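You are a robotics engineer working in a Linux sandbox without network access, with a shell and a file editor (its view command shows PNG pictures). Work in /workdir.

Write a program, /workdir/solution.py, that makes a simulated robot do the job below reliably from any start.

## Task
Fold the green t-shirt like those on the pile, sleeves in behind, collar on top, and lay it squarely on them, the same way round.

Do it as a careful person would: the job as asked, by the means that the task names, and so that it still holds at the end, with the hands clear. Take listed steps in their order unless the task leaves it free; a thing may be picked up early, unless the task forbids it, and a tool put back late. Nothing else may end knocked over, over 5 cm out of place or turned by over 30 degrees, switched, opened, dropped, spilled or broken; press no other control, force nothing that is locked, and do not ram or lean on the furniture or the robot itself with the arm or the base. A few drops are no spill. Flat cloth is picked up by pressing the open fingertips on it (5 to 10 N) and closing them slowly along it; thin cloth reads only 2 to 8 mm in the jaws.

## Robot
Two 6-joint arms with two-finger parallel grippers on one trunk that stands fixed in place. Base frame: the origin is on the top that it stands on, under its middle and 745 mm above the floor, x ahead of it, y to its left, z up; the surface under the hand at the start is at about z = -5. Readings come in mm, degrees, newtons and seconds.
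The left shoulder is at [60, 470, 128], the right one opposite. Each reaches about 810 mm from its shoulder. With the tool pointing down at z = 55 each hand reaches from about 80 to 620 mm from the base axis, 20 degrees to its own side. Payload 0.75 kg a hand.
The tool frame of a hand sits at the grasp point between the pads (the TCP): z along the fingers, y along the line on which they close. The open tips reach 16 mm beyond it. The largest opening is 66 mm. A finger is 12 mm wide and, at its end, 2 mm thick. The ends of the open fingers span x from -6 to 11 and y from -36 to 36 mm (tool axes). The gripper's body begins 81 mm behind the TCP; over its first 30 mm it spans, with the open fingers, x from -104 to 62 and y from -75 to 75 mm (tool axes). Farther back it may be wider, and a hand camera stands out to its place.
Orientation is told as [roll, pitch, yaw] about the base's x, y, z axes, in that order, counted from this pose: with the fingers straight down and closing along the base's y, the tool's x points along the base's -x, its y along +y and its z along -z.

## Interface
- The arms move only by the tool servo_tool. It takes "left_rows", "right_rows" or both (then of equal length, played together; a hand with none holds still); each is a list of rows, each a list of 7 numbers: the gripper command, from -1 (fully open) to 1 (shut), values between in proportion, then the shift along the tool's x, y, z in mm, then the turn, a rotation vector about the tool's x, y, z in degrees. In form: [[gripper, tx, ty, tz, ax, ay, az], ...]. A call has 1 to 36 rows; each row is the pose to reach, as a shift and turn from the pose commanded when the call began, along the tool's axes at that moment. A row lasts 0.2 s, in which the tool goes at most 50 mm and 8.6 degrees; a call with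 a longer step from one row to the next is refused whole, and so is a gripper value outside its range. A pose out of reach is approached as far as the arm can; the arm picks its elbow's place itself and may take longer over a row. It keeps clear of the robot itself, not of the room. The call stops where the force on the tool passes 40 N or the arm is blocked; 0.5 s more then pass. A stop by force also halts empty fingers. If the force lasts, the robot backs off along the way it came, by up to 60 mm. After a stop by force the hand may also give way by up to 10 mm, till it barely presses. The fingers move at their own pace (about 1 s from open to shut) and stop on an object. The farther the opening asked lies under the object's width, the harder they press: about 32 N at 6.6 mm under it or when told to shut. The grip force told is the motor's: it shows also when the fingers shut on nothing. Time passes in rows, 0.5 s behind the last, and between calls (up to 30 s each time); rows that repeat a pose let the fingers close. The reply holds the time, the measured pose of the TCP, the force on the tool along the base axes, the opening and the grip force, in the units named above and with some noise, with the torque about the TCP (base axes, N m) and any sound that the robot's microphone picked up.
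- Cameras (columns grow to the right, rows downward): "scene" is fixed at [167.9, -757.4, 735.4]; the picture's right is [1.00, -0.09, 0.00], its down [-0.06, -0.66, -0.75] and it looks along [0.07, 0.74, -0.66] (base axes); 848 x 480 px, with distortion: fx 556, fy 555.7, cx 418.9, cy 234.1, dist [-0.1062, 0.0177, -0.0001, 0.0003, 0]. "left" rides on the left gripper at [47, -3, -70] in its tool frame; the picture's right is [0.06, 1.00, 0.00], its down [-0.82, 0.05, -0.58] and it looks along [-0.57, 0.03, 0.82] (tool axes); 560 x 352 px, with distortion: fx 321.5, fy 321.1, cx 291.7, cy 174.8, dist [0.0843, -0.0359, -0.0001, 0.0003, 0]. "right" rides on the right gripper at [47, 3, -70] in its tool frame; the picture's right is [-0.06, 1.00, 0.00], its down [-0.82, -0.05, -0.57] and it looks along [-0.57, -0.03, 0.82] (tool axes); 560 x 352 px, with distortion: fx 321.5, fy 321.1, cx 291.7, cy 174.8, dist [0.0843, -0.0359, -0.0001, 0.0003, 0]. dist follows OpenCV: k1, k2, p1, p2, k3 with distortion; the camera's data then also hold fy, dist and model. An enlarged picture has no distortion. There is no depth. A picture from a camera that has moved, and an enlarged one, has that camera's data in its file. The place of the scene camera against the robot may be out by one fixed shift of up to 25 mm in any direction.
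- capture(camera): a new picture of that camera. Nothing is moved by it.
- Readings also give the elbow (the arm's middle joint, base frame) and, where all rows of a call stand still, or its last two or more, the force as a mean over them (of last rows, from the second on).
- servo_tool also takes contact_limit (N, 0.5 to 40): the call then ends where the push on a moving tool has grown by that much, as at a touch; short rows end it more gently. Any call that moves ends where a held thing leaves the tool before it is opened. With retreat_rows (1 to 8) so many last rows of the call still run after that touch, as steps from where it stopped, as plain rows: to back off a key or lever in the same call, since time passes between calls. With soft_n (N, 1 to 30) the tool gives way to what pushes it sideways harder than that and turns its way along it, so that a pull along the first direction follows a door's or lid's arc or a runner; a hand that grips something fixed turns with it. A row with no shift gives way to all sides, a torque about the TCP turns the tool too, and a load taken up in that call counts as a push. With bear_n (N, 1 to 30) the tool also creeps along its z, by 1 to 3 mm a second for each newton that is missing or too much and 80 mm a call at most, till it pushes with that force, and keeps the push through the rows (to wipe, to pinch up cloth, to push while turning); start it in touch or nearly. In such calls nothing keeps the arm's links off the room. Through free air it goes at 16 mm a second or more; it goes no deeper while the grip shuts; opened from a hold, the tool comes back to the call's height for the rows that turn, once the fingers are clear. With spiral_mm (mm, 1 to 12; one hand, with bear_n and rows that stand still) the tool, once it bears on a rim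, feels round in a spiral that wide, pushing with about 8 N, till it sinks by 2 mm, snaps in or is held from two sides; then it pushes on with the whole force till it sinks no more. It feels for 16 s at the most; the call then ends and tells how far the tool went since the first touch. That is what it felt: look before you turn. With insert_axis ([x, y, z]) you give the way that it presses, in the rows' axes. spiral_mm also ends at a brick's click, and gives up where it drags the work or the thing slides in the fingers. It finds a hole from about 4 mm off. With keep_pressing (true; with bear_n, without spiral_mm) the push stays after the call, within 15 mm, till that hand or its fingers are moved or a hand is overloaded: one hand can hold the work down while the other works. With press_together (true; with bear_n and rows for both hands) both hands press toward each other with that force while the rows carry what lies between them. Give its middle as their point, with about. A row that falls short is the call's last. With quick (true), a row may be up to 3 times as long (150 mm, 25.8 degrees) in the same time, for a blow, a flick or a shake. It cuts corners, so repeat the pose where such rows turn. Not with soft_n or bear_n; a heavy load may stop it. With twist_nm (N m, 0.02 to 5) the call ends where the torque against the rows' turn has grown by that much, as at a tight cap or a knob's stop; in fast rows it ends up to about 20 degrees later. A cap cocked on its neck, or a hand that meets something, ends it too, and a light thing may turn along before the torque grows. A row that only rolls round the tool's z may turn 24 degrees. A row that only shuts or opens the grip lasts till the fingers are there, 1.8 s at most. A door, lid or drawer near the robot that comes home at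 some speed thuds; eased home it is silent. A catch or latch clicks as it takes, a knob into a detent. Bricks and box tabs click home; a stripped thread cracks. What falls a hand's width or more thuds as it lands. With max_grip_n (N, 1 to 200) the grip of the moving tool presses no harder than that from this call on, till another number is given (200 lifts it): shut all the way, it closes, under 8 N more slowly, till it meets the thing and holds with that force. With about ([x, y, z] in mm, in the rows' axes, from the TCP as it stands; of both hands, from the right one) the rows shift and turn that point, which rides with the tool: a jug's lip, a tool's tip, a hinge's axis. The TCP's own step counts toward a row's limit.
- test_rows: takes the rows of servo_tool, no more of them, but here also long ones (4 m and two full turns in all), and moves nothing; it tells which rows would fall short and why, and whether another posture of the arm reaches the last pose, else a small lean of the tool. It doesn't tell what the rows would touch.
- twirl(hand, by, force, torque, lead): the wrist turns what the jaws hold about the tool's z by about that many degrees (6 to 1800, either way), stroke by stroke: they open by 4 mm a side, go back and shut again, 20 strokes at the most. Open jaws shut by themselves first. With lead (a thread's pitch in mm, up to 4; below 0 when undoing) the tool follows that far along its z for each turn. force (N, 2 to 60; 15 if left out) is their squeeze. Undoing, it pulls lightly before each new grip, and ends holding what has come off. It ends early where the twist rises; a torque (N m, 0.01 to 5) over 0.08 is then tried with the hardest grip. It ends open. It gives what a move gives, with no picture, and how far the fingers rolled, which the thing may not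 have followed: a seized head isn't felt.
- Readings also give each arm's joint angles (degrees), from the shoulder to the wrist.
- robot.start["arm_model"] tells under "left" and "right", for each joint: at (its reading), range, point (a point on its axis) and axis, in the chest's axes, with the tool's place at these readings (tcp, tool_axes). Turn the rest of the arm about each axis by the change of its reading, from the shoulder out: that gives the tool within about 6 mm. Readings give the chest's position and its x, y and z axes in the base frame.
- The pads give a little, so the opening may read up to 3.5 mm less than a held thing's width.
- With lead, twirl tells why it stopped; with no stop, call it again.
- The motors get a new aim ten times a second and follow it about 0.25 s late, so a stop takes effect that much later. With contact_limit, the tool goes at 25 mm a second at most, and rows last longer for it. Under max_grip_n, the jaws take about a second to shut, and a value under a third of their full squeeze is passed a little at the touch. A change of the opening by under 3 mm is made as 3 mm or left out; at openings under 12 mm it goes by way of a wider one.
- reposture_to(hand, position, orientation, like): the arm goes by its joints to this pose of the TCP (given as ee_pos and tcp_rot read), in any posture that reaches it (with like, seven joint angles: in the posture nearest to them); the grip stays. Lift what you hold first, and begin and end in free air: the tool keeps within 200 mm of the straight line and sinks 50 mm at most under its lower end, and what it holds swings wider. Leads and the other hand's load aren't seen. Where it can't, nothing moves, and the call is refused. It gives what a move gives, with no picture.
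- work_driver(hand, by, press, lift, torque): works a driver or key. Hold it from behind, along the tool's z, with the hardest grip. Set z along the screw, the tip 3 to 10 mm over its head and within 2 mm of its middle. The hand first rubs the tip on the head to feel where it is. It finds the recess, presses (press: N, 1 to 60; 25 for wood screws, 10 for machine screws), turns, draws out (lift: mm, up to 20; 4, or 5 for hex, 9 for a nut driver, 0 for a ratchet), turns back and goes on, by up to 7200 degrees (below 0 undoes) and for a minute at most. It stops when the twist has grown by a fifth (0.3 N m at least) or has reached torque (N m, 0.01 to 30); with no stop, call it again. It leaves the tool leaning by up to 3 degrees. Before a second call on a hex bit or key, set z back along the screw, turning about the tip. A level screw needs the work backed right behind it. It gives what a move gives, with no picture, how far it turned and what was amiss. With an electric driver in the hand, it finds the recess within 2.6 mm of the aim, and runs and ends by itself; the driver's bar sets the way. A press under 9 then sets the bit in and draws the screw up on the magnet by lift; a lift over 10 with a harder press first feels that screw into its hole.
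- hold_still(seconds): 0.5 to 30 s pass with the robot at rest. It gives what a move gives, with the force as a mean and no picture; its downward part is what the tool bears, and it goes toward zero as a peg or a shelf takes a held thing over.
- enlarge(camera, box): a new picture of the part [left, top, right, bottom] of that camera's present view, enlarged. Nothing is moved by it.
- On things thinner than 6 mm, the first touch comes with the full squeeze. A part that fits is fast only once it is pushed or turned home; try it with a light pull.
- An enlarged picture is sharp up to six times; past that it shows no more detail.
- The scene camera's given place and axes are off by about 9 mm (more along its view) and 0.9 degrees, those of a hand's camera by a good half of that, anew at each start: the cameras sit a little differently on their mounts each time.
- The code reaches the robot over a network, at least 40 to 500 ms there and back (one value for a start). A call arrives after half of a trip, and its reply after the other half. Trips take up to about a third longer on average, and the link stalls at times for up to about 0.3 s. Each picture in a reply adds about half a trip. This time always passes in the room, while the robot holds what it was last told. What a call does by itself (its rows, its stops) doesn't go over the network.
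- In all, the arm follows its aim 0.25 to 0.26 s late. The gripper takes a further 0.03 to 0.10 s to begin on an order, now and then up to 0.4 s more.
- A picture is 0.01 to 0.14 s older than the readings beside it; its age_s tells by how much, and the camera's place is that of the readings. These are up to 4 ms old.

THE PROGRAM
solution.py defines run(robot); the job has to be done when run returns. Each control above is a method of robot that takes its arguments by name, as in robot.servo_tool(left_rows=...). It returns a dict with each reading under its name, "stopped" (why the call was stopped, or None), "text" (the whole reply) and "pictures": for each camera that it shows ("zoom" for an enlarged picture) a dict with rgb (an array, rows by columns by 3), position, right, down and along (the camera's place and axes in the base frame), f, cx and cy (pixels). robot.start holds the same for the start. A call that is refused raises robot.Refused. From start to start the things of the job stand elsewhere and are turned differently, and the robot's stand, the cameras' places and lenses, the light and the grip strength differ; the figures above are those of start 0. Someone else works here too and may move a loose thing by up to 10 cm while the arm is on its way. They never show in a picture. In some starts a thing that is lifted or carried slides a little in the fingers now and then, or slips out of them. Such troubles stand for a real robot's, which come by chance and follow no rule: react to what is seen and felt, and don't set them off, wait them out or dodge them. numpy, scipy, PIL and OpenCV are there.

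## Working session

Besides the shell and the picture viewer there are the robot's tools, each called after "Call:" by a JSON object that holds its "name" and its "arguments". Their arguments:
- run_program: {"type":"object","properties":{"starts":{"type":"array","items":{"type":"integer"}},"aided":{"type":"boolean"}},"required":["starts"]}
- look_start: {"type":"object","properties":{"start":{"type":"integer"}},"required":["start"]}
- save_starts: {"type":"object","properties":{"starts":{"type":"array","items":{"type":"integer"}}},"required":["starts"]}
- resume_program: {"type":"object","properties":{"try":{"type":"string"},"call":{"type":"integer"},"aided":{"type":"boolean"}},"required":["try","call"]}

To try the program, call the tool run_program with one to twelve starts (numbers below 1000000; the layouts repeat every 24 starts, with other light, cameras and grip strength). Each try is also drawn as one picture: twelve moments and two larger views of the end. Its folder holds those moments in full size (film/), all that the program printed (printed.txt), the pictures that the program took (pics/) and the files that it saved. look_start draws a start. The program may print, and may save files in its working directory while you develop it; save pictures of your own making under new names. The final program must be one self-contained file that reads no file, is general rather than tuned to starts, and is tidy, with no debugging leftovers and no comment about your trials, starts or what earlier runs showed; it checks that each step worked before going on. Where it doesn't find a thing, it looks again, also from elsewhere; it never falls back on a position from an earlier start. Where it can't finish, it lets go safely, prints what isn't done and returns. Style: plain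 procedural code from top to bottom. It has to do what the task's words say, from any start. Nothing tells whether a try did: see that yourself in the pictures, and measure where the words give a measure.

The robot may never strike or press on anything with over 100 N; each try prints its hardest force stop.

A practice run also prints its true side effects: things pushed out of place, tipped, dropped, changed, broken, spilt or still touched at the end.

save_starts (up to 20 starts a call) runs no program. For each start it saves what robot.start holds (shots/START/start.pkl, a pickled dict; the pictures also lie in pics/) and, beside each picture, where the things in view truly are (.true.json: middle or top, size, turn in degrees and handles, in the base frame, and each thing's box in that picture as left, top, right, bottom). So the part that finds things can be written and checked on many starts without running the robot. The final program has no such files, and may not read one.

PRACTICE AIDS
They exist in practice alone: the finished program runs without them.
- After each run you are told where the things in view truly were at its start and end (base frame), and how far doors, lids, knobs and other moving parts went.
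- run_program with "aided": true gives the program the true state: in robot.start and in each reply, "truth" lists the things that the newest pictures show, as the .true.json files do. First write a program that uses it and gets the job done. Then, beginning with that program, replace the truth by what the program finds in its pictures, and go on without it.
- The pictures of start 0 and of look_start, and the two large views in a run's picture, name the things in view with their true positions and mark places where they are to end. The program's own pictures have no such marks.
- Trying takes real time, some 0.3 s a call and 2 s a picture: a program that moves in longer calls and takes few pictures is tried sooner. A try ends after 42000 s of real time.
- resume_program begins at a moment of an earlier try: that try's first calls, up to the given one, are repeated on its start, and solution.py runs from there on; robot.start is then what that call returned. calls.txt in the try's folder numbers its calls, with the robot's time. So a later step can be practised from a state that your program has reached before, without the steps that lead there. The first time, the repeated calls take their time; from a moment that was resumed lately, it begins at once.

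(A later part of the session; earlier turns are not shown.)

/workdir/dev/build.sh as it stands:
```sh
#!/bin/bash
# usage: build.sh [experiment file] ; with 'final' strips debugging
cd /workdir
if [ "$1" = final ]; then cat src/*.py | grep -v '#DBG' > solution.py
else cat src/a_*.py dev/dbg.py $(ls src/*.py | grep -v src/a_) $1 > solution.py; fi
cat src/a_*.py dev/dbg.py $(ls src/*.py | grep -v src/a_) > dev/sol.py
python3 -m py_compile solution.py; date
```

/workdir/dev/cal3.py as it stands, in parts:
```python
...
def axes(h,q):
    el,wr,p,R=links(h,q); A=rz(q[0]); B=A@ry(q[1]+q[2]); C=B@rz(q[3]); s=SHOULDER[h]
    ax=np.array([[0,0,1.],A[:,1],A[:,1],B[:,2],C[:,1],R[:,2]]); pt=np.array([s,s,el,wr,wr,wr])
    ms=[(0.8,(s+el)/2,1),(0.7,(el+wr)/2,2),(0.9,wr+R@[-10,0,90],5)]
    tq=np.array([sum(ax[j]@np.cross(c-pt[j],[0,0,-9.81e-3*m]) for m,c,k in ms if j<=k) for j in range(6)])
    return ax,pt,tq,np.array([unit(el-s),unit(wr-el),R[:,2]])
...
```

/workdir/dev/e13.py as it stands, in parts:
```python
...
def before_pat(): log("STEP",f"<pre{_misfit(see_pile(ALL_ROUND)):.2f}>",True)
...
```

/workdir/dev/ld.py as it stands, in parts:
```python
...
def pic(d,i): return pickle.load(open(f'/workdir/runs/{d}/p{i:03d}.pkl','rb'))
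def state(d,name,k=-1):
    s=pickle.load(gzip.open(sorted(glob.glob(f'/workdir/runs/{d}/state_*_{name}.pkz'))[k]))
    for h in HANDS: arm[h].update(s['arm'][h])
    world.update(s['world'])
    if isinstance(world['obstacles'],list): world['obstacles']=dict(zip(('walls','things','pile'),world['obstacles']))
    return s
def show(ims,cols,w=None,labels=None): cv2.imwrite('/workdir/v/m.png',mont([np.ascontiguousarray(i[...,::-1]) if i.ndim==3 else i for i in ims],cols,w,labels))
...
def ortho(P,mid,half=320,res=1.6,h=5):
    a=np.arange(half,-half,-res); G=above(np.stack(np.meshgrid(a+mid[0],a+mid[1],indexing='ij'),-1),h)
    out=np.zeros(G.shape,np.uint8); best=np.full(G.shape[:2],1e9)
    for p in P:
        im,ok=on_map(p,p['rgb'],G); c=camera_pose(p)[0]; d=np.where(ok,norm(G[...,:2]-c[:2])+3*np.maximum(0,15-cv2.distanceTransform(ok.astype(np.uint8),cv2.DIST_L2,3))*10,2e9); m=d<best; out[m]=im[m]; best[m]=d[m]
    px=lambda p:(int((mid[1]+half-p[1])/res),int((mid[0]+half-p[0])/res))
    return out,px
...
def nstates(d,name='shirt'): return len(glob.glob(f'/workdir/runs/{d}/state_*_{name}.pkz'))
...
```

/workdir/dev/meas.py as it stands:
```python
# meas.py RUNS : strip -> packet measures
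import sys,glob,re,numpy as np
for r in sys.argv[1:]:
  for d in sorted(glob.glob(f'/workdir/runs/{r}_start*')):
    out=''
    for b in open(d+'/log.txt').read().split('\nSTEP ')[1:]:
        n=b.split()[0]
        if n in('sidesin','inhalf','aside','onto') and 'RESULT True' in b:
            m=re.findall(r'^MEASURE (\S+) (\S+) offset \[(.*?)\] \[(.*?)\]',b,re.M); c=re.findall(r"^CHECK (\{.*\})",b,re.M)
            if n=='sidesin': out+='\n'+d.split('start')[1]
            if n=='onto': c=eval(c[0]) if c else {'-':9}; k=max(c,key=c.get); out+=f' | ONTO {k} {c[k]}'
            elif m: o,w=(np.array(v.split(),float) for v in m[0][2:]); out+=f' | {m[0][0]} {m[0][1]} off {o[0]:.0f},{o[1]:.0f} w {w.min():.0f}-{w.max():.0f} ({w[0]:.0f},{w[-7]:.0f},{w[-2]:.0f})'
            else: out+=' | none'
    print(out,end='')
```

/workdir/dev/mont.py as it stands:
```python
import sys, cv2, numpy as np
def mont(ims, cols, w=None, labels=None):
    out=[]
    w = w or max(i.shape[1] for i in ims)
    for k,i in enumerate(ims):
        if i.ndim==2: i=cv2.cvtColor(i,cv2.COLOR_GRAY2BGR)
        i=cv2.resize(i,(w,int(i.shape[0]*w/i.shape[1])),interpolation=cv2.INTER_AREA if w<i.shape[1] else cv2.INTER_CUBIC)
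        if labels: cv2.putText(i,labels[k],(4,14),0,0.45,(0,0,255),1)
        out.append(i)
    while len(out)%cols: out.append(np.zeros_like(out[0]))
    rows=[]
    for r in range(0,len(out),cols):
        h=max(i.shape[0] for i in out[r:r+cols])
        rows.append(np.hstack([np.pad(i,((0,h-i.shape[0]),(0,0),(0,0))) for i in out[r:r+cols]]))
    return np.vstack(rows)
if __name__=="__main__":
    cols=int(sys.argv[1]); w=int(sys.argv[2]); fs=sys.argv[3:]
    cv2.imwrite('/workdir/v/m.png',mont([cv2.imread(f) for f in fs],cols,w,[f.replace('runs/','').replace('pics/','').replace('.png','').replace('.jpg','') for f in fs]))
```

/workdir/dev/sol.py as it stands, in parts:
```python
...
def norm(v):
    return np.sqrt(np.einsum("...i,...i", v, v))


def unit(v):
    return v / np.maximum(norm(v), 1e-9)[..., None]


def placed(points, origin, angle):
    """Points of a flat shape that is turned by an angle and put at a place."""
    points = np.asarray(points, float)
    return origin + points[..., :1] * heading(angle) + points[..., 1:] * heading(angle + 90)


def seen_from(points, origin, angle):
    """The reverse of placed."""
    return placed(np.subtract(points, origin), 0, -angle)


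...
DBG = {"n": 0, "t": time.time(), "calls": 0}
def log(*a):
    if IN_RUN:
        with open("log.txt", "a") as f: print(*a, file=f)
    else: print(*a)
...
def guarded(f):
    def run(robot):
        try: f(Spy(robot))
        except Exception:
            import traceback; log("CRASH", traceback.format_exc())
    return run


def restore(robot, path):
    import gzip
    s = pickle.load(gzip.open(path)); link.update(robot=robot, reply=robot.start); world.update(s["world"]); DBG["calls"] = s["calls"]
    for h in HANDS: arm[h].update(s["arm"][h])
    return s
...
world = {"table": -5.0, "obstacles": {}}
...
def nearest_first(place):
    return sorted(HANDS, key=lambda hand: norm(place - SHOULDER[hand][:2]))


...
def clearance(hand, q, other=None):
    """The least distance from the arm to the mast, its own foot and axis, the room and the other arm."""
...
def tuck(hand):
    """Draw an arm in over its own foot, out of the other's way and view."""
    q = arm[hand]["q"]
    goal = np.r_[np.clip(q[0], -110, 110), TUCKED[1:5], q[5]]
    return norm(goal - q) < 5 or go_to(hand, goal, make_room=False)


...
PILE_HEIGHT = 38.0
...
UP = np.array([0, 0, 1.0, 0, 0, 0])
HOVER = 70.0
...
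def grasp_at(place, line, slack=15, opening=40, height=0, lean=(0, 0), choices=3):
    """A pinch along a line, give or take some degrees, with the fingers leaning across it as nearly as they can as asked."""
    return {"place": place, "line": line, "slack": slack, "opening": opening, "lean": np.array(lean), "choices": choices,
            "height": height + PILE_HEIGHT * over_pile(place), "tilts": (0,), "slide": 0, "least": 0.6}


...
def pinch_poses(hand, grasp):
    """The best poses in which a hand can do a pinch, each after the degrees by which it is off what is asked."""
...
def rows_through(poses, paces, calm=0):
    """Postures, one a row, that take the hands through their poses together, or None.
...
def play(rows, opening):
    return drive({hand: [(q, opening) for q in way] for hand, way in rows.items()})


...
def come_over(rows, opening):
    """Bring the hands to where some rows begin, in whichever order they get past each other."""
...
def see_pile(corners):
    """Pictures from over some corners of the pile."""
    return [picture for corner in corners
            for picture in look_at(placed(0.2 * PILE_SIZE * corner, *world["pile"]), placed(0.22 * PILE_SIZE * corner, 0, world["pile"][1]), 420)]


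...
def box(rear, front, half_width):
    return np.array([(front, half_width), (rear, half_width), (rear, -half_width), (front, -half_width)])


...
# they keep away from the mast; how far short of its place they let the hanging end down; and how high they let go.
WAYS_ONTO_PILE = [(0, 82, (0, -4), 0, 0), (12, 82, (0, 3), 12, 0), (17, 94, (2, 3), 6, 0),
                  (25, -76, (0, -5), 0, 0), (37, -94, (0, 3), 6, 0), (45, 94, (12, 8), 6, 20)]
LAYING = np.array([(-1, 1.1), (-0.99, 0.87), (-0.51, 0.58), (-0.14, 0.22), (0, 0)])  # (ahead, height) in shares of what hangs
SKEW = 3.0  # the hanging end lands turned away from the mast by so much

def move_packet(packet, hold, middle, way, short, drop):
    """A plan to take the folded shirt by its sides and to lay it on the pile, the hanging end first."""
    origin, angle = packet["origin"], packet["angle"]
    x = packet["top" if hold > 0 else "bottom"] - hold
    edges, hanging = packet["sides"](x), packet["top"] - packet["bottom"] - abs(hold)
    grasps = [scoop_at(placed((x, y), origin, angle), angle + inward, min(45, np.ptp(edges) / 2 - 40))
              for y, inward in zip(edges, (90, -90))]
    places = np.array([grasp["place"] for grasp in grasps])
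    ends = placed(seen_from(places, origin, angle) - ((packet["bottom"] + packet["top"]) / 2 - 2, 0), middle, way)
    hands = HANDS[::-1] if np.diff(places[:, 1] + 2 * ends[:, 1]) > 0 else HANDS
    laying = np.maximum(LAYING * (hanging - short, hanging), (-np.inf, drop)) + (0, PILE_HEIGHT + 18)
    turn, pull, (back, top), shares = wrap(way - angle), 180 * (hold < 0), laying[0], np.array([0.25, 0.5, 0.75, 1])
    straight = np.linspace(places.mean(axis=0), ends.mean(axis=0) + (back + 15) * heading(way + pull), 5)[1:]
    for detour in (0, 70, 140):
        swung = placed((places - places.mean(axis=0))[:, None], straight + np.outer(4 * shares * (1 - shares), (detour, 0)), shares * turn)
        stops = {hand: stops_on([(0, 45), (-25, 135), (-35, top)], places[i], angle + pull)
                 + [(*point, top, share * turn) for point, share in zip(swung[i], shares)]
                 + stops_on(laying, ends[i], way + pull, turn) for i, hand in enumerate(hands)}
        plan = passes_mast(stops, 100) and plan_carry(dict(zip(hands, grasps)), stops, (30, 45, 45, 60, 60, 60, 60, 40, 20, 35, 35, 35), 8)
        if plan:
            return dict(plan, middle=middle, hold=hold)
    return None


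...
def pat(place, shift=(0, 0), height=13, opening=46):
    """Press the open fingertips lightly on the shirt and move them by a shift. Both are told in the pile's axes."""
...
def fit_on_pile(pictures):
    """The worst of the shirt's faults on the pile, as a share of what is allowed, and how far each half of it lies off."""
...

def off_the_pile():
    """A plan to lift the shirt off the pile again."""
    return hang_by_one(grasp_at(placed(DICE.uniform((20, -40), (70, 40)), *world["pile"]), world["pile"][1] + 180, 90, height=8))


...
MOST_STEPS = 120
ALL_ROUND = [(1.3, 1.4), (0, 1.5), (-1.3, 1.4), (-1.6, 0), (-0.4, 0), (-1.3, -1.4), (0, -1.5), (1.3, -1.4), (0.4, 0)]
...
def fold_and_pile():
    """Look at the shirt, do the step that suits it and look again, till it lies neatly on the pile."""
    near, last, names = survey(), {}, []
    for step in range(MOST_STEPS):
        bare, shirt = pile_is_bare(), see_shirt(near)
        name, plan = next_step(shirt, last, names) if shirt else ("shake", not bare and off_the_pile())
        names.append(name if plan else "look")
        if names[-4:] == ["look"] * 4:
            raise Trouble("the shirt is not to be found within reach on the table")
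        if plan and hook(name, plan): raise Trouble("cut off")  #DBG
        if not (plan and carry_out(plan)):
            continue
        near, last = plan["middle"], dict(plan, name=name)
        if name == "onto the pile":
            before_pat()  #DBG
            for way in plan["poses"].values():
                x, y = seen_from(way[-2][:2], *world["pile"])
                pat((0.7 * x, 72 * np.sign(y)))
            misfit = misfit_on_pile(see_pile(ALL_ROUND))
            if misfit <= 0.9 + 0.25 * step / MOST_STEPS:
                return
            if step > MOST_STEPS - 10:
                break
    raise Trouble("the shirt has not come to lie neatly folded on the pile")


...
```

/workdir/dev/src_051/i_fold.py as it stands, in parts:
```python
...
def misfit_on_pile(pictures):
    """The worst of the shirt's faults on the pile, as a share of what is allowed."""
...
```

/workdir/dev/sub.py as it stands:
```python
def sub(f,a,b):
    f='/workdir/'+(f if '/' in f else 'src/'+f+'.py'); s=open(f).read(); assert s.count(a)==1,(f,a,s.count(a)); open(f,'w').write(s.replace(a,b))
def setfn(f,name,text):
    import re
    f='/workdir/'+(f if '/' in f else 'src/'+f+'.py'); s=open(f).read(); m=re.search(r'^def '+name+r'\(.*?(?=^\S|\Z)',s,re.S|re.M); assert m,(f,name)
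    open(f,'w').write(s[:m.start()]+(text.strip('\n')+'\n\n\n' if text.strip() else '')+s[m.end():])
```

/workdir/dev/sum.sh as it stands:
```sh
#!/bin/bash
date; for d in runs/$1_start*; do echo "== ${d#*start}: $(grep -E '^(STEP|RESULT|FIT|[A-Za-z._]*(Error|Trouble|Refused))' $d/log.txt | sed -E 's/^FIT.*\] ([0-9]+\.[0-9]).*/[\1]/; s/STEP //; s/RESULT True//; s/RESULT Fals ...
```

```bash
cd /workdir; export OMP_NUM_THREADS=1; python3 - <<'EOF'
exec(open('dev/sub.py').read())
setfn('i_fold','pat','''def pat(place, height, shift=(0, 0)):
    """Press the open fingertips lightly on the shirt and move them by a shift. All is told from the pile's top, in its axes."""
    grasp = dict(grasp_at(placed(place, *world["pile"]), world["pile"][1], 45, 54), height=PILE_HEIGHT + height)
    shift = np.r_[placed(shift, 0, world["pile"][1]), 0, 0, 0, 0]
    for hand in nearest_first(grasp["place"]):
        for _, pose in pinch_poses(hand, grasp):
            rows = rows_through({hand: pose + [HOVER * UP, HOVER * UP, 0 * UP, shift, shift + HOVER * UP]}, (40, 18, 8, 25))
            if rows and (clearance(hand, rows[hand]) > 8).all() and come_over(rows, grasp["opening"]):
                play(rows, grasp["opening"])
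                tuck(hand)
                return
''')
sub('i_fold','''def off_the_pile():''','''def settle_on_pile(plan, allowed):
    """Pat the shirt down where the hands let go of it, then draw its halves into place till it fits. Whether it does."""
    for way in plan["poses"].values():
        x, y = seen_from(way[-2][:2], *world["pile"])
        pat((0.7 * x, 72 * np.sign(y)), 13, (0, -5 * np.sign(y)))
    for tries_left in (3, 2, 1, 0):
        misfit, offsets = fit_on_pile(see_pile(ALL_ROUND))
        strokes = [(x, offset) for x, offset in zip((-50, 45), offsets) if norm(offset) > 4]
        if not (tries_left and strokes and allowed < misfit < 3):
            return misfit <= allowed
        for x, offset in strokes:
            pat((x, 40 * unit(offset)[1]), 9, -12 * unit(offset) - offset)


def off_the_pile():''')
sub('j_main','''            before_pat()  #DBG
            for way in plan["poses"].values():
                x, y = seen_from(way[-2][:2], *world["pile"])
                pat((0.7 * x, 72 * np.sign(y)))
            misfit = misfit_on_pile(see_pile(ALL_ROUND))
            if misfit <= 0.9 + 0.25 * step / MOST_STEPS:
''','''            if settle_on_pile(plan, 0.9 + 0.25 * step / MOST_STEPS):
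''')
sub('i_fold','/ 2 - 2, 0), middle, way)','/ 2, 0), middle, way)')
sub('i_fold','SKEW = 3.0','SKEW = 2.0')
sub('i_fold','[(0, 82, (0, -4), 0, 0)','[(0, 82, (0, -1), 0, 0)')
EOF
cat > dev/e15.py <<'EOF'
import glob
def run(robot):
    restore(robot,sorted(glob.glob('/workdir/runs/049_start177/state_*_shirt.pkz'))[8])
    for v in [[((45,30),8,(0,35)),((-50,30),8,(0,35))],[((45,-30),8,(0,-42))]]:
        log("TEST",v)
        for a in v: pat(*a)
        log("TEST result",settle_on_pile({"poses":{}},0.8))
run=guarded(run)
EOF
dev/build.sh dev/e15.py; timeout 100 python3 dev/trans.py 049 | tail -32
```

```text
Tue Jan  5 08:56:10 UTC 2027
edge after hem : 0>7 0>45
edge after shoulders : 76>0 75>80
edge after side : 60>77 0>0* 0>0
edge first : 0>92 0>82 0>0 0>64 0>11
hem after hem : 0>0
hem after shoulders : 85>89 0>0 91>98 0>69 86>90 84>96 88>90
hem after side : 0>7 96>98
hem first : 0>0* 0>0 0>92 0>19 0>0 80>97 0>0 78>98 0>0 0>0 0>93 0>0
shoulders after aside : 2>0
shoulders after hem : 77>91 0>85 80>94 82>94 92>93 19>92 0>91 0>86 7>95 7>94 45>94 0>88 64>94 11>87 0>88
shoulders after inhalf : 2>76 2>75 2>0 2>0
shoulders after shoulders : 89>0*
shoulders after side : 0>89 10>96 74>84 66>93 23>91 61>92* 0>91
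shoulders after sidesin : 45>66 49>72*
shoulders first : 20>96 19>87 0>83 21>87 0>0 0>90 16>88* 0>93* 9>91* 0>91 25>91 0>89 6>95 0>0 23>94 2>93 35>90 0>86* 27>95* 0>89* 0>90* 27>95* 0>84 0>0 36>95 29>0 12>91 0>0
side after hem : 92>93 0>92 0>0 69>96
side after shoulders : 83>64 0>0 0>96 91>96 72>0
side after side : 64>48 0>87 84>94 94>61 61>10 85>61 0>70
side first : 0>0 0>60 0>0* 0>0 0>2* 0>0 76>84 28>75 0>89 0>66 2>23 0>0 0>85 0>0
049 hem 89:164,152- 90:164,142. 90:177,177+ 93:160,153- 96:162,154- 97:171,160+ 98:0,0. 98:145,151- 98:162,156.
049 shoulders 84:153,168+ 87:159,162+ 87:159,172+ 87:173,157+ 88:178,170- 89:162,147- 89:171,154. 90:168,162+ 90:185,178+ 91:0,0. 91:0,0. 91:145,167- 91:169,158+ 91:174,173+ 91:178,167- 92:150,149- 92:169,166. 93:166,157+ 93:166,173+ 93:173,156+ 93:186,189+ 94:158,150- 94:161,164+ 94:163,162+ 94:166,155- 94:168,165+ 94:180,179+ 95:0,0. 95:148,183+ 95:168,163+ 95:184,170- 95:184,177+ 96:139,153. 96:164,164+
049 side 87:0,0. 89:170,150. 92:0,0. 93:171,155+ 96:0,0. 96:189,181+
```

Call:
{"name": "resume_program", "arguments": {"try": "049_start177", "call": 288, "aided": true}}

```text
start 177: the program ran to its end; ended at 880 s after 147 calls; force stops 0; side effects: none; picture: runs/052_start177/film.png
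truly, at the start (base frame, mm): green t-shirt middle [99.0, 229.0, 15.0], its own corners (two of the hem, then the upper outer ends) [[44.0, 222.0, -4.0], [104.0, 234.0, -5.0], [112.0, 161.0, -6.0], [90.0, 352.0, -5.0]], the middle of its top edge [153.0, 250.0, -5.0], 22% lying open; washing basket middle [524.0, -251.0, 58.0], turned -80.0 degrees; folded green t-shirt middle [165.0, -208.0, 24.0], turned -88.0 degrees; folded green t-shirt middle [165.0, -220.0, 3.0], turned -91.0 degrees
truly, at the end (base frame, mm): green t-shirt middle [162.0, -204.0, 46.0], its own corners (two of the hem, then the upper outer ends) [[233.0, -137.0, 36.0], [232.0, -277.0, 38.0], [200.0, -154.0, 52.0], [211.0, -222.0, 43.0]], the middle of its top edge [278.0, -205.0, 36.0], 29% lying open; folded green t-shirt middle [165.0, -208.0, 24.0], turned -88.0 degrees; folded green t-shirt middle [165.0, -220.0, 3.0], turned -91.0 degrees; washing basket middle [524.0, -251.0, 58.0], turned -80.0 degrees
```

```bash
cd /workdir; grep -E 'TEST|TRUE|CHECK|CRASH' runs/052_start177/log.txt | cut -c1-220
dev/sum.sh 049 2>/dev/null | cut -c1-700
```

```text
TEST [((45, 30), 8, (0, 35)), ((-50, 30), 8, (0, 35))]
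TRUE corners [[106.0, 118.0], [-98.0, 123.0], [-109.0, -41.0], [95.0, -46.0]] neck [112.  46.] top 45.0 pile [165.0, -207.0, 24.0] -88.0
CHECK {'sticks out': 2.12, 'falls short': 0.72, 'not square': 2.42, 'lumpy': 0.0, 'askew': 0.27, 'off the middle': 2.87} [  2.5 -11.5  14.5] [ 0.  33.3] [ 0.  23.5]
TRUE corners [[99.0, 117.0], [-105.0, 101.0], [-105.0, -76.0], [102.0, -71.0]] neck [111.  22.] top 39.0 pile [165.0, -207.0, 24.0] -88.0
CHECK {'sticks out': 1.19, 'falls short': 0.72, 'not square': 0.11, 'lumpy': 0.0, 'askew': 0.04, 'off the middle': 0.66} [  4.5 -11.5  14.5] [ 0. 13.] [ 0.  12.8]
TRUE corners [[93.0, 117.0], [-98.0, 98.0], [-106.0, -75.0], [102.0, -71.0]] neck [110.  21.] top 39.0 pile [165.0, -208.0, 24.0] -88.0
CHECK {'sticks out': 1.04, 'falls short': 0.62, 'not square': 0.13, 'lumpy': 0.0, 'askew': 0.38, 'off the middle': 0.39} [  4.5 -13.5  12.5] [0.  7.9] [0.  8.6]
TRUE corners [[92.0, 113.0], [-96.0, 97.0], [-106.0, -75.0], [102.0, -72.0]] neck [111.  18.] top 39.0 pile [165.0, -208.0, 24.0] -88.0
TEST result False
TEST [((45, -30), 8, (0, -42))]
TRUE corners [[104.0, 89.0], [-83.0, 92.0], [-107.0, -83.0], [98.0, -104.0]] neck [114. -10.] top 41.0 pile [165.0, -208.0, 24.0] -88.0
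CHECK {'sticks out': 1.04, 'falls short': 0.33, 'not square': 0.06, 'lumpy': 0.0, 'askew': 0.36, 'off the middle': 1.17} [  8.5  -1.5 -11.5] [ 0. -5.] [  0.  -11.9]
TRUE corners [[103.0, 97.0], [-90.0, 91.0], [-106.0, -79.0], [99.0, -96.0]] neck [113.  -1.] top 38.0 pile [165.0, -208.0, 24.0] -88.0
TEST result False
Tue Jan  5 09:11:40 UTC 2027
== 130: shake trail stretch2 edge rightside sidesin inhalf onto <pre1.96> <1.96> <str1.81> shake shake trail stretch2 shake stretch2 [9.3] shoulders sidesin inhalf aside shoulders [12.0] shake shake stretch2 [3.8] again [5.3] shoulders sidesin inhalf aside onto <pre1.81> <2.12> <str2.27> shake trail stretch2 [13.0] shake stretch2 [7.6] again [5.9] shoulders [15.0] leftside leftside shake stretch2 shake trail stretch2 [7.6] hem [5.7] leftside sidesin shake trail stretch2 [6.4] leftside [19.3] [15.4] Trouble cut off 
== 170: shake trail trail stretch2 shake stretch2 [6.9] rightside edge shoulders sidesin inhalf shoulders [8.2] edge shake stretch2 [4.5] shoulders sidesin inhalf onto <pre0.88> <1.35> <str1.19> shake trail trail stretch2 shake stretch2 [6.5] hem [5.9] shoulders [13.9] hem sidesin inhalf shoulders [11.3] edge shoulders sidesin inhalf onto <pre0.87> <1.07> <str1.81> shake trail stretch2 shake stretch2 [4.7] shoulders [11.3] shake stretch2 [6.1] again [4.6] shoulders sidesin inhalf onto <pre1.46> <1.51> <str2.12> Trouble cut off 
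== 171: shake stretch2 [6.4] rightside edge shake trail stretch2 [5.5] again [4.6] shoulders sidesin inhalf shake trail stretch2 shake trail trail stretch2 FAIL stretch2 FAIL trail FAIL stretch2 FAIL trail stretch2 shake stretch2 [3.8] again [4.4] shoulders sidesin inhalf onto <pre0.88> <1.19> <str1.50> shake trail trail stretch2 [4.3] again [6.9] shoulders sidesin inhalf onto <pre0.53> <1.04> <str1.81> Trouble cut off 
== 172: shake FAIL shake FAIL shake trail stretch2 shake stretch2 [7.5] shake stretch2 [8.2] shoulders sidesin shake trail stretch2 [14.2] edge shoulders sidesin inhalf shake stretch2 [7.5] again [11.4] shake stretch2 [4.8] shoulders sidesin inhalf onto <pre0.28> <0.27> <str0.88> shake trail stretch2 [7.9] again [7.2] hem shoulders sidesin inhalf onto <pre0.74> <0.71> <str1.71> 
== 173: shake trail trail stretch2 shake stretch2 [9.8] hem shoulders sidesin inhalf shoulders [10.4] hem [10.2] rightside [18.5] shake stretch2 [6.3] shoulders sidesin inhalf shoulders [16.5] shake stretch2 [5.9] again [9.2] shoulders sidesin shake trail stretch2 shake stretch2 shake stretch2 [8.7] again [12.4] shake stretch2 [5.2] hem [4.7] shoulders [15.2] hem sidesin shake trail stretch2 shake trail stretch2 shake stretch2 shake trail stretch2 [5.8] hem sidesin inhalf onto <pre0.45> <0.35> <str0.76> 
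== 175: shake trail trail stretch2 shake stretch2 [4.8] shoulders [6.7] hem [16.7] leftside sidesin shake stretch2 [5.1] hem [9.4] shoulders [14.7] hem sidesin inhalf onto <pre0.55> <0.50> <str0.88> shake trail stretch2 shake trail stretch2 [5.6] hem sidesin inhalf shake trail stretch2 [6.0] shoulders sidesin inhalf onto <pre0.55> <0.45> <str0.52> 
== 177: shake trail stretch2 [6.7] shoulders sidesin inhalf onto <pre0.49> <0.47> <str0.80> shake trail trail stretch2 [10.3] hem [11.3] edge shoulders sidesin inhalf aside onto <pre1.96> <1.96> <str1.96> shake trail stretch2 [10.2] leftside [9.9] hem [14.7] shoulders sidesin inhalf onto <pre0.58> <0.88> <str1.35> shake trail stretch2 [3.5] shoulders sidesin inhalf onto <pre1.50> <1.50> <str1.81> Trouble cut off 
== 180: shake stretch2 [5.2] shake stretch2 [8.0] shoulders [13.3] shake stretch2 [5.2] shoulders sidesin inhalf onto <pre1.19> <1.35> <str1.50> shake trail trail stretch2 [5.2] shake stretch2 [7.6] shoulders [8.3] shoulders shake stretch2 [8.1] shake stretch2 [5.5] shake trail stretch2 [5.2] rightside [11.1] shake stretch2 [6.4] shake stretch2 [5.6] shoulders [11.0] shake stretch2 [5.8] shoulders sidesin inhalf Trouble cut off 
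== 184: shake stretch2 [8.8] hem [14.6] [11.7] edge shoulders sidesin inhalf onto <pre1.34> <2.59> <str1.39> shake trail stretch2 [12.2] shake stretch2 [8.8] again [9.2] shoulders [11.2] hem sidesin inhalf shake stretch2 [7.2] leftside [13.4] shoulders sidesin shake trail stretch2 edge [10.5] hem [13.4] shoulders [12.7] hem sidesin shake trail stretch2 edge shoulders sidesin inhalf shake stretch2 [7.5] again [12.7] shake trail stretch2 [9.1] hem sidesin inhalf Trouble cut off 
== 186: shake trail stretch2 [6.9] shoulders [11.6] rightside [12.5] rightside sidesin shake trail stretch2 shake stretch2 [7.3] leftside rightside leftside rightside shoulders sidesin shoulders [12.1] shake stretch2 [4.8] leftside shoulders FAIL shoulders sidesin inhalf aside onto <pre0.33> <0.41> <str0.45> shake trail stretch2 edge shoulders sidesin inhalf onto <pre1.51> <1.32> <str2.17> Trouble cut off 
== 188: shake trail stretch2 [5.4] shoulders sidesin inhalf onto <pre0.82> <0.92> <str0.94> shake trail stretch2 shake stretch2 [14.2] shoulders [10.5] leftside sidesin inhalf onto <pre0.80> <0.65> <str0.58> shake trail trail stretch2 [8.0] again [6.0] shoulders sidesin inhalf shake trail stretch2 [10.8] leftside sidesin shake stretch2 [8.4] shoulders shake stretch2 [4.5] again [4.1] leftside shoulders sidesin inhalf onto <pre0.93> <1.04> <str1.79> Trouble cut off 
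== 191: shake FAIL shake stretch2 [13.6] shake stretch2 shake stretch2 [6.1] hem [6.5] shoulders [14.0] shake stretch2 [3.8] again [5.7] leftside shoulders sidesin shake stretch2 shake trail stretch2 [8.1] leftside [16.1] edge [11.9] edge FAIL [11.8] shake stretch2 [6.4] again [7.5] leftside rightside shoulders sidesin shake stretch2 [9.7] leftside [7.3] shoulders rightside hem sidesin shoulders [10.6] leftside [7.2] leftside [15.3] Trouble cut off 
```

```bash
cd /workdir; export OMP_NUM_THREADS=1; cat > dev/pv.py <<'EOF'
exec(open('/workdir/dev/ld.py').read())
d=sys.argv[1]; ims=[]
for k in range(nstates(d)):
    st=state(d,'shirt',k); P=[pic(d,i) for i in st['shirt']['pictures']]
    im,px=ortho(P[-1:],world['pile'][0],150,0.8,65); cv2.polylines(im,[np.array([px(p) for p in placed(box(-114,114,94),*world['pile'])])],True,(255,0,255),1); ims.append(im)
show(ims,3,375)
EOF
timeout 100 python3 dev/pv.py 052_start177
```

```text
(no output)
```

View /workdir/v/m.png

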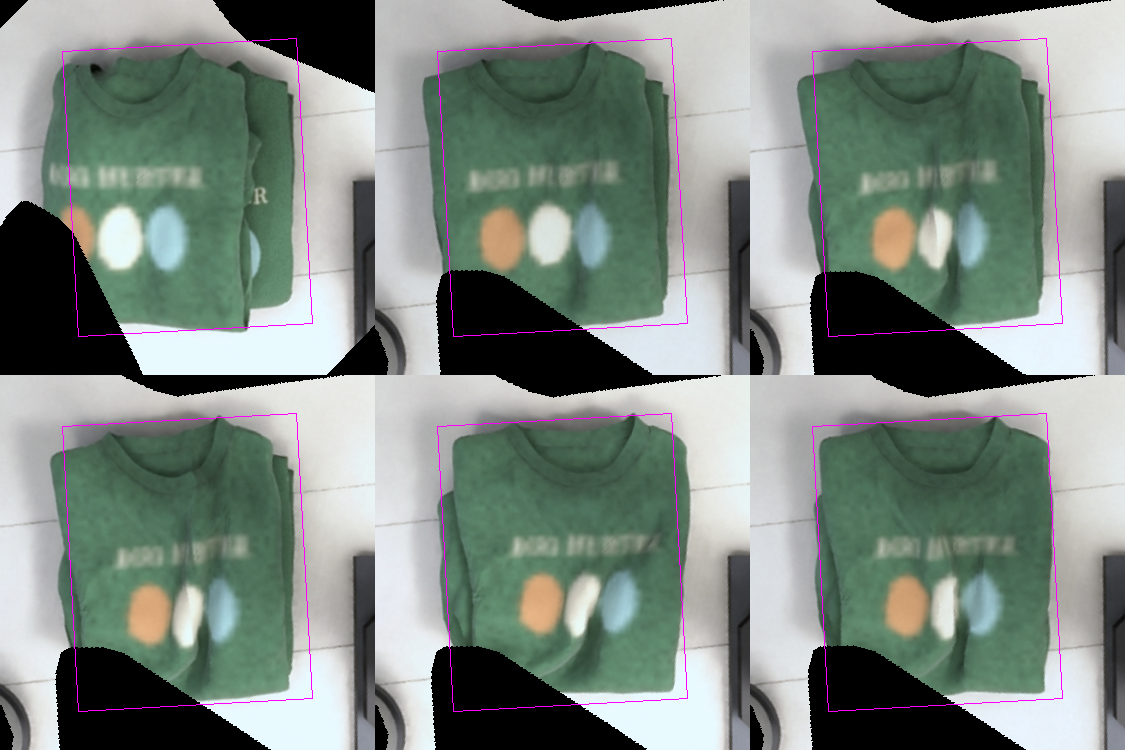

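```bash
cd /workdir; export OMP_NUM_THREADS=1; python3 - <<'EOF'
exec(open('dev/sub.py').read())
sub('i_fold','pat((x, 40 * unit(offset)[1]), 9, -12 * unit(offset) - offset)','pat((x, -32 * unit(offset)[1]), 8, -15 * unit(offset) - 0.7 * offset)')
EOF
cat > dev/e15.py <<'EOF'
import glob
def run(robot):
    restore(robot,sorted(glob.glob('/workdir/runs/049_start177/state_*_shirt.pkz'))[8])
    for v in [[((45,30),8,(0,24)),((-50,30),8,(0,22))],[((45,-30),8,(0,-34))]]:
        log("TEST",v)
        for a in v: pat(*a)
        log("TEST result",settle_on_pile({"poses":{}},0.7))
run=guarded(run)
EOF
dev/build.sh dev/e15.py; sed -n 1,274p src/h_spread.py | sed -n 135,274p; (timeout 400 python3 -u dev/meas.py 049 > /tmp/meas.txt 2>&1 &) 
```

```text
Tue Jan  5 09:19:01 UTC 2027
        if all(pinch_poses(hand, grasp) for hand, grasp in zip(hands, grasps)):
            across = bearing(grasps[0]["place"] - grasps[1]["place"]) - 90 * side
            found = itertools.islice(sites(shape * [1, side], reach, across + np.arange(-160, 161, 10)), 100)
            options += [(score + DICE.uniform(0, 4), origin, angle, angle - across, hands, side) for score, origin, angle in found]
    best, bar = None, -150
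    for score, origin, angle, turn, hands, side in sorted(options, reverse=True):
        plan = score > bar and lay_at(dict(zip(hands, grasps)), placed(side * ends, origin, angle), turn, angle, ways, pace)
        if plan:
            plan.update(middle=origin + shape[:, 0].mean() * heading(angle), score=score - flaw(plan))
            if plan["score"] > (best["score"] if best else -150):
                best = plan
            bar = max(bar, plan["score"]) + 6
    return best


def best_of(plans):
    return max(filter(None, plans), key=lambda plan: plan["score"], default=None)


def ways_to_stretch(shirt, trail, least):
    """Named plans for a shirt that has been trailed out along a bearing: take it by both ends, or else by the far one."""
    outline = shirt["outline"]
    held = outline[np.argmax(outline @ heading(trail))]
    far = outline[np.argmax(norm(outline - held))]
    log("LENGTH", norm(far - held))  #DBG
    grasps = [edge_grasp(shirt, end) for end in (held, far)]
    width = norm(grasps[0]["place"] - grasps[1]["place"])
    shape = np.array([(0, 0.52), (-150, 0.42), (-290, 0.22), (-290, -0.22), (-150, -0.42), (0, -0.52)]) * (1, width)

    def shoulders(put):
        return sum(ease_for_both(put((-150, 190 * side)), put((-270, 30 * side))) for side in (1, -1)) / 3

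    yield "stretch", width > least and hang_by_two(grasps, width, shape, trailing(280), shoulders)
    yield "trail", hang_by_one(edge_grasp(shirt, far))


def lay_flat(grasps, pair, side, spare):
    """A plan to lay the shirt flat by grasps at two points of its pattern, named clockwise. Side -1 turns it over."""
    def local(points):
        return seen_from(points, pair.mean(axis=0), bearing(pair[0] - pair[1]) - 90)

    def later(put):
        return np.max([ease_for_both(*map(put, local(SIDE_FOLD * (1, side))), [90]) for side in (1, -1)], axis=0)

    width, depth, sideways = norm(pair[0] - pair[1]) - spare, -local(PATTERN)[:, 0].min() - 15, pair[0, 0] != pair[1, 0]
    plans = [hang_by_two(grasps, width, local(PATTERN if sideways else BODY), trailing(depth), later, [side])]
    if sideways and not (plans[0] and plans[0]["score"] > -40):
        plans.append(hang_by_two(grasps, width, local(BODY), trailing(depth, 140), later, [side]))
    return best_of(plans)


def lay_by(shirt, places, pair, side):
    """A plan to lay the shirt flat by two places on its outline, which are two given points of its pattern."""
    span, line = norm(places[0] - places[1]), bearing(places[0] - places[1])
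    missing, cramped = norm(pair[0] - pair[1]) - span, span < 176
    inset, spare = (12, max(missing - 20, 10)) if pair[0, 0] > SEAM[0] else (16, max(missing, 28))
    grasps = [edge_grasp(shirt, place, inset, line + 90 * cramped, lean * cramped * heading(line)) for place, lean in zip(places, (-20, 20))]
    return lay_flat(grasps, pair, side, spare)


def open_places(shirt, lie, pair):
    """Where two points of the pattern are on the shirt's outline, if both lie open there."""
    layers, places = layers_of(lie), on_table(pair, lie)
    for point, place in zip(pair, places):
        if sum(inside(layer, place)[0] > -12 for layer in layers) > 1 and abs(point @ heading(lie[3]) - lie[4]) > 50:
            return None
    if pair[0, 0] > SEAM[0]:
        found = np.array([corner_near(shirt, place, np.zeros(2)) for place in places])
        neck_shows = at(shirt["outside"], on_table(np.array([NECK, NECK * MIRROR]), lie)).max() < 14
        return found if neck_shows and norm(found - places).max() < (22 if len(lie) > 3 else 45) else None
    found = np.array([corner_near(shirt, place, place - shirt["middle"]) for place in places])
    return found if norm(found - places).max() < 65 and abs(norm(found[0] - found[1]) - norm(places[0] - places[1])) < 75 else None


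def lays_from(shirt, lie, side):
    """Plans to lay a shirt whose lie is known flat, the best first. Side -1 turns it over.

    Cloth that is turned over in the fingers leaves a flap beyond them, so pinches that are not turned count for more.
    """
    pairs = {"shoulders": (SHOULDERS, 80, 25), "hem": ((HEM * MIRROR, HEM), 65, 50),
             "left side": ((HEM, SLEEVE_TIP), 35, 0), "right side": ((SLEEVE_TIP * MIRROR, HEM * MIRROR), 35, 0)}
    plans = []
    for name, (pair, *merits) in pairs.items():
        places = open_places(shirt, lie, np.array(pair))
        plan = places is not None and lay_by(shirt, places, np.array(pair), side)
        if plan:
            turned = np.mean([(len(lie) > 3 and point @ heading(lie[3]) > lie[4]) != (side < 0) for point in pair])
            merit = np.interp(turned, (0, 1), merits) - norm(places - on_table(np.array(pair), lie)).mean() / 2
            plans.append((DICE.uniform(0, 10) + merit + plan["score"], name, plan))
        if places is not None: log("OPTION", name, side, plan and np.array([turned, merit, plan["score"], plan["twist"]]))  #DBG
    return [item[1:] for item in sorted(plans, reverse=True)]


def lay_again(shirt, lie, side):
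    """A plan to take a shirt with one fold by that fold's ends and lay it with its shoulders in reach. Side -1 turns it over."""
    x, y = seen_from(shirt["outline"], 0, lie[2] + lie[3]).T
    grasps = [edge_grasp(shirt, shirt["outline"][np.argmax(end * y + 1.5 * x)]) for end in (1, -1)]
    first, second = (grasp["place"] for grasp in grasps)
    shape, shoulders = (seen_from(points, (first + second) / 2, bearing(first - second) - 90)
                        for points in (corners_of(shirt), on_table(SHOULDERS, lie)))
    return norm(first - second) > 350 and hang_by_two(grasps, norm(first - second), shape, trailing(-shape[:, 0].min()),
                                                      lambda put: ease_for_both(*map(put, shoulders)), [side])


def ways_to_flatten(shirt):
    """Named plans to lay the shirt flat, face up if that can be done, by places that its print, outline or hem tell."""
    lie, hem = recognise(shirt), find_hem(shirt)
    if lie is not None:
        side = 1 if lies_face_up(shirt, lie) else -1
        lays = lays_from(shirt, lie, side)
        if len(lie) > 3 and open_places(shirt, lie, SHOULDERS) is not None:
            upward = side * np.sign(lie[4] - SHOULDERS.mean(axis=0) @ heading(lie[3]))
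            if upward < 0 or "shoulders" not in dict(lays):
                yield "again", lay_again(shirt, lie, upward)
        yield from lays
    if shirt["eggs"]:
        yield from lays_from(shirt, np.r_[placed(-EGGS, *shirt["eggs"]), shirt["eggs"][1]], 1)
    if hem is not None:
        wide, printed = shirt["area"] > 90000, len(shirt["print"]) > 60
        for way in (1, -1) if not wide else (1,) if printed else (-1, 1):
            yield "edge", lay_by(shirt, hem[::-1], np.array([HEM * MIRROR, HEM]), way)
        if wide:
            yield from lays_from(shirt, np.r_[hem.mean(axis=0), bearing(hem[1] - hem[0]) + 90], 1 if printed else -1)
    if lie is not None and not (side > 0 and shirt["area"] > 95000):
        yield from lays_from(shirt, lie, -side)


def ways_to_shake_out(shirt, last):
    """Plans to hang the shirt from a place that sticks out, away from where two hands held it last."""
    held = [way[-1][:2] for way in last["poses"].values()] if len(last.get("poses", ())) == 2 else []

    def merit(corner):
        return DICE.uniform(0, 15) + norm(corner - shirt["middle"]) + min([200] + [norm(corner - end) for end in held])

    for corner in sorted(corners_of(shirt), key=merit, reverse=True):
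        yield hang_by_one(edge_grasp(shirt, corner))
    for place in DICE.choice(GRID[shirt["mask"]], 20):
        yield hang_by_one(grasp_at(place, 0, 90, height=10))
```

Call:
{"name": "resume_program", "arguments": {"try": "049_start177", "call": 288, "aided": true}}

```text
start 177: the program ran to its end; ended at 861 s after 139 calls; force stops 0; side effects: none; picture: runs/053_start177/film.png
truly, at the start (base frame, mm): green t-shirt middle [99.0, 229.0, 15.0], its own corners (two of the hem, then the upper outer ends) [[44.0, 222.0, -4.0], [104.0, 234.0, -5.0], [112.0, 161.0, -6.0], [90.0, 352.0, -5.0]], the middle of its top edge [153.0, 250.0, -5.0], 22% lying open; washing basket middle [524.0, -251.0, 58.0], turned -80.0 degrees; folded green t-shirt middle [165.0, -208.0, 24.0], turned -88.0 degrees; folded green t-shirt middle [165.0, -220.0, 3.0], turned -91.0 degrees
truly, at the end (base frame, mm): green t-shirt middle [166.0, -207.0, 46.0], its own corners (two of the hem, then the upper outer ends) [[244.0, -164.0, 36.0], [231.0, -294.0, 40.0], [211.0, -163.0, 54.0], [212.0, -242.0, 42.0]], the middle of its top edge [283.0, -201.0, 33.0], 30% lying open; folded green t-shirt middle [165.0, -207.0, 24.0], turned -88.0 degrees; folded green t-shirt middle [165.0, -220.0, 3.0], turned -91.0 degrees; washing basket middle [524.0, -251.0, 58.0], turned -80.0 degrees
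```

```bash
cd /workdir; export OMP_NUM_THREADS=1; grep -E 'TEST|TRUE|CHECK|CRASH' runs/053_start177/log.txt | cut -c1-220; timeout 100 python3 dev/pv.py 053_start177; cat dev/meas.py; cut -c1-170 /tmp/meas.txt | grep -v -E 'inhalf$|onto$' | head -90
```

```text
TEST [((45, 30), 8, (0, 24)), ((-50, 30), 8, (0, 22))]
TRUE corners [[103.0, 111.0], [-101.0, 107.0], [-108.0, -67.0], [99.0, -71.0]] neck [112.  21.] top 43.0 pile [165.0, -207.0, 24.0] -88.0
CHECK {'sticks out': 0.88, 'falls short': 0.72, 'not square': 0.03, 'lumpy': 0.0, 'askew': 0.26, 'off the middle': 1.56} [  4.5 -11.5  14.5] [ 0.  18.4] [ 0.  16.5]
TRUE corners [[112.0, 93.0], [-96.0, 94.0], [-111.0, -76.0], [98.0, -96.0]] neck [113.  -2.] top 34.0 pile [165.0, -208.0, 24.0] -88.0
CHECK {'sticks out': 0.42, 'falls short': 0.03, 'not square': 0.01, 'lumpy': 0.0, 'askew': 0.52, 'off the middle': 0.5} [ 2.5 -1.5 -3.5] [0.  3.7] [ 0.  -3.7]
TEST result True
TEST [((45, -30), 8, (0, -34))]
TRUE corners [[124.0, 61.0], [-81.0, 83.0], [-115.0, -84.0], [87.0, -124.0]] neck [116. -33.] top 35.0 pile [165.0, -208.0, 24.0] -88.0
CHECK {'sticks out': 2.42, 'falls short': 0.62, 'not square': 0.01, 'lumpy': 0.0, 'askew': 0.8, 'off the middle': 1.77} [  0.5  12.5 -25.5] [  0.  -15.1] [  0.  -25.3]
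TRUE corners [[115.0, 95.0], [-85.0, 96.0], [-110.0, -78.0], [99.0, -95.0]] neck [117.  -2.] top 38.0 pile [165.0, -207.0, 24.0] -88.0
CHECK {'sticks out': 0.73, 'falls short': 0.03, 'not square': 0.02, 'lumpy': 0.0, 'askew': 0.67, 'off the middle': 0.74} [ 2.5  0.5 -9.5] [0.  2.4] [ 0.  -5.5]
TRUE corners [[112.0, 93.0], [-85.0, 97.0], [-107.0, -77.0], [96.0, -93.0]] neck [118.   4.] top 42.0 pile [165.0, -207.0, 24.0] -88.0
CHECK {'sticks out': 0.73, 'falls short': 0.23, 'not square': 0.01, 'lumpy': 0.0, 'askew': 0.55, 'off the middle': 1.04} [ 6.5  0.5 -9.5] [0.  4.1] [ 0.  -1.4]
TRUE corners [[112.0, 95.0], [-85.0, 96.0], [-112.0, -79.0], [95.0, -97.0]] neck [118.   2.] top 37.0 pile [165.0, -207.0, 24.0] -88.0
CHECK {'sticks out': 0.88, 'falls short': 0.03, 'not square': 0.02, 'lumpy': 0.0, 'askew': 0.67, 'off the middle': 0.64} [ 2.5  0.5 -9.5] [0.  1.7] [ 0.  -5.4]
TEST result False
# meas.py RUNS : strip -> packet measures
import sys,glob,re,numpy as np
for r in sys.argv[1:]:
  for d in sorted(glob.glob(f'/workdir/runs/{r}_start*')):
    out=''
    for b in open(d+'/log.txt').read().split('\nSTEP ')[1:]:
        n=b.split()[0]
        if n in('sidesin','inhalf','aside','onto') and 'RESULT True' in b:
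            m=re.findall(r'^MEASURE (\S+) (\S+) offset \[(.*?)\] \[(.*?)\]',b,re.M); c=re.findall(r"^CHECK (\{.*\})",b,re.M)
            if n=='sidesin': out+='\n'+d.split('start')[1]
            if n=='onto': c=eval(c[0]) if c else {'-':9}; k=max(c,key=c.get); out+=f' | ONTO {k} {c[k]}'
            elif m: o,w=(np.array(v.split(),float) for v in m[0][2:]); out+=f' | {m[0][0]} {m[0][1]} off {o[0]:.0f},{o[1]:.0f} w {w.min():.0f}-{w.max():.0f} ({w[0]:.0f},{w[-7]:.0f},{w[-2]:.0f})'
            else: out+=' | none'
    print(out,end='')

130 | -267 165 off -10,-1 w 147-171 (171,156,155) | -66 164 off 0,12 w 159-202 (162,185,181) | ONTO sticks out 1.96
130 | -265 164 off 10,12 w 154-166 (164,154,164) | -62 156 off 10,20 w 160-188 (160,174,188) | -66 168 off 12,33 w 159-187 (159,172,184)
130 | -264 163 off 1,3 w 158-162 (159,159,162) | -61 155 off -6,3 w 161-181 (161,167,177) | -55 168 off -9,4 w 159-175 (159,165,174) | ONTO sticks out 1.81
130 | none
170 | -269 164 off 1,2 w 166-178 (178,173,167) | -66 157 off 12,17 w 179-213 (179,197,197)
170 | -262 173 off -9,-19 w 159-172 (159,168,172) | -61 165 off -12,-18 w 173-201 (174,184,201) | ONTO sticks out 0.88
170 | -263 173 off 6,10 w 152-164 (164,160,152) | -55 164 off 11,30 w 165-207 (165,185,207)
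170 | -262 172 off 1,-8 w 159-164 (161,162,164) | -60 158 off -2,-9 w 162-180 (162,169,180) | ONTO off the middle 0.87
170 | -270 166 off -8,-9 w 156-168 (168,160,162) | -66 155 off -7,-9 w 168-195 (169,180,186) | ONTO off the middle 1.46
171 | -266 164 off -11,-2 w 165-178 (178,167,170) | -69 160 off -21,-27 w 174-192 (180,187,191)
171 | -268 162 off 8,3 w 180-189 (186,180,189) | -71 169 off 0,4 w 191-206 (191,205,204) | ONTO sticks out 0.88
171 | -266 162 off 2,5 w 170-177 (174,173,173) | -70 164 off 1,2 w 175-199 (175,185,199) | ONTO falls short 0.53
172 | none
172 | -265 168 off 12,12 w 151-166 (166,154,155) | -57 158 off 15,26 w 162-189 (162,175,188)
172 | -262 163 off -1,6 w 156-169 (169,162,158) | -65 161 off 3,9 w 162-202 (162,187,178) | ONTO askew 0.28
172 | -267 166 off -13,-24 w 166-176 (166,176,173) | -66 158 off -11,-17 w 171-181 (175,173,181) | ONTO off the middle 0.74
173 | -266 165 off 6,-0 w 145-152 (150,148,149) | -63 159 off 5,10 w 151-181 (151,167,181)
173 | -268 168 off 9,8 w 145-162 (162,151,147) | -61 164 off 6,13 w 157-178 (158,163,164)
173 | none
173 | none
173 | -265 172 off 0,-2 w 159-171 (171,166,160) | -55 160 off -3,1 w 169-191 (170,178,178) | ONTO falls short 0.45
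175 | none
175 | -267 167 off -3,-4 w 168-177 (177,172,177) | -57 160 off -2,-1 w 171-191 (171,179,189) | ONTO off the middle 0.55
175 | -266 169 off -11,-11 w 145-152 (145,150,151) | -60 162 off -12,-0 w 154-178 (154,167,178)
175 | -267 168 off -1,-2 w 165-171 (168,171,165) | -62 159 off 4,10 w 168-188 (168,179,188) | ONTO falls short 0.55
177 | -272 157 off -6,-5 w 154-173 (173,171,156) | -72 156 off -5,5 w 172-193 (172,184,186) | ONTO askew 0.49
177 | -266 169 off 7,12 w 162-170 (168,167,163) | -61 162 off 13,18 w 171-197 (171,185,194) | -64 162 off 12,17 w 169-195 (169,185,184) | ONTO sticks out 1.96
177 | -276 163 off -10,-11 w 168-182 (180,175,179) | -65 158 off -2,7 w 176-206 (176,191,206) | ONTO sticks out 0.58
177 | -268 170 off -2,-11 w 170-185 (185,174,178) | -58 162 off -7,-18 w 178-207 (178,198,206) | ONTO sticks out 1.5
180 | -258 167 off 8,21 w 148-183 (148,164,183) | -71 166 off 14,13 w 173-193 (173,186,189) | ONTO sticks out 1.19
180 | -265 173 off -6,-17 w 168-184 (184,180,170) | -54 164 off -7,17 w 154-234 (154,195,234)
184 | -272 168 off 5,-1 w 159-168 (163,159,162) | -61 164 off 14,18 w 161-195 (161,182,181) | ONTO not square 1.34
184 | -265 172 off -2,-4 w 153-163 (162,156,154) | -53 168 off 6,16 w 157-175 (157,162,174)
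184 | -268 117 off -18,-41 w 79-172 (171,168,154)
184 | -269 169 off -15,-19 w 142-164 (164,146,142)
184 | -267 167 off -0,2 w 150-158 (158,152,150) | -61 162 off -5,-9 w 155-185 (155,175,180)
184 | -269 167 off 10,22 w 149-161 (160,154,153) | -70 157 off 20,28 w 170-207 (170,198,202)
186 | none
186 | -264 168 off -1,-9 w 139-153 (139,152,153)
186 | -261 162 off 8,5 w 153-169 (153,163,168) | -67 159 off 6,1 w 162-194 (162,178,191) | -64 162 off 3,-0 w 163-190 (163,181,185) | ONTO falls short 0.33
186 | -259 163 off -10,-9 w 149-173 (173,149,157) | -69 159 off -11,-3 w 159-185 (161,165,183) | ONTO off the middle 1.51
188 | -269 167 off 8,11 w 171-184 (184,178,177) | -66 161 off 12,9 w 180-205 (180,197,202) | ONTO off the middle 0.82
188 | -273 167 off -9,-2 w 174-189 (189,181,181) | -69 163 off -7,-6 w 183-206 (183,192,198) | ONTO off the middle 0.8
188 | -259 172 off -8,-1 w 145-167 (145,149,167) | -58 169 off -3,-2 w 147-179 (147,168,179)
188 | -269 162 off -15,-27 w 126-170 (170,126,150)
188 | -270 166 off -3,-3 w 156-167 (166,165,157) | -67 165 off -8,-11 w 168-176 (169,171,171) | ONTO falls short 0.93
191 | none
191 | -269 150 off -20,-17 w 160-181 (169,180,166)
191 | -275 166 off 12,14 w 151-164 (162,163,156)
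```

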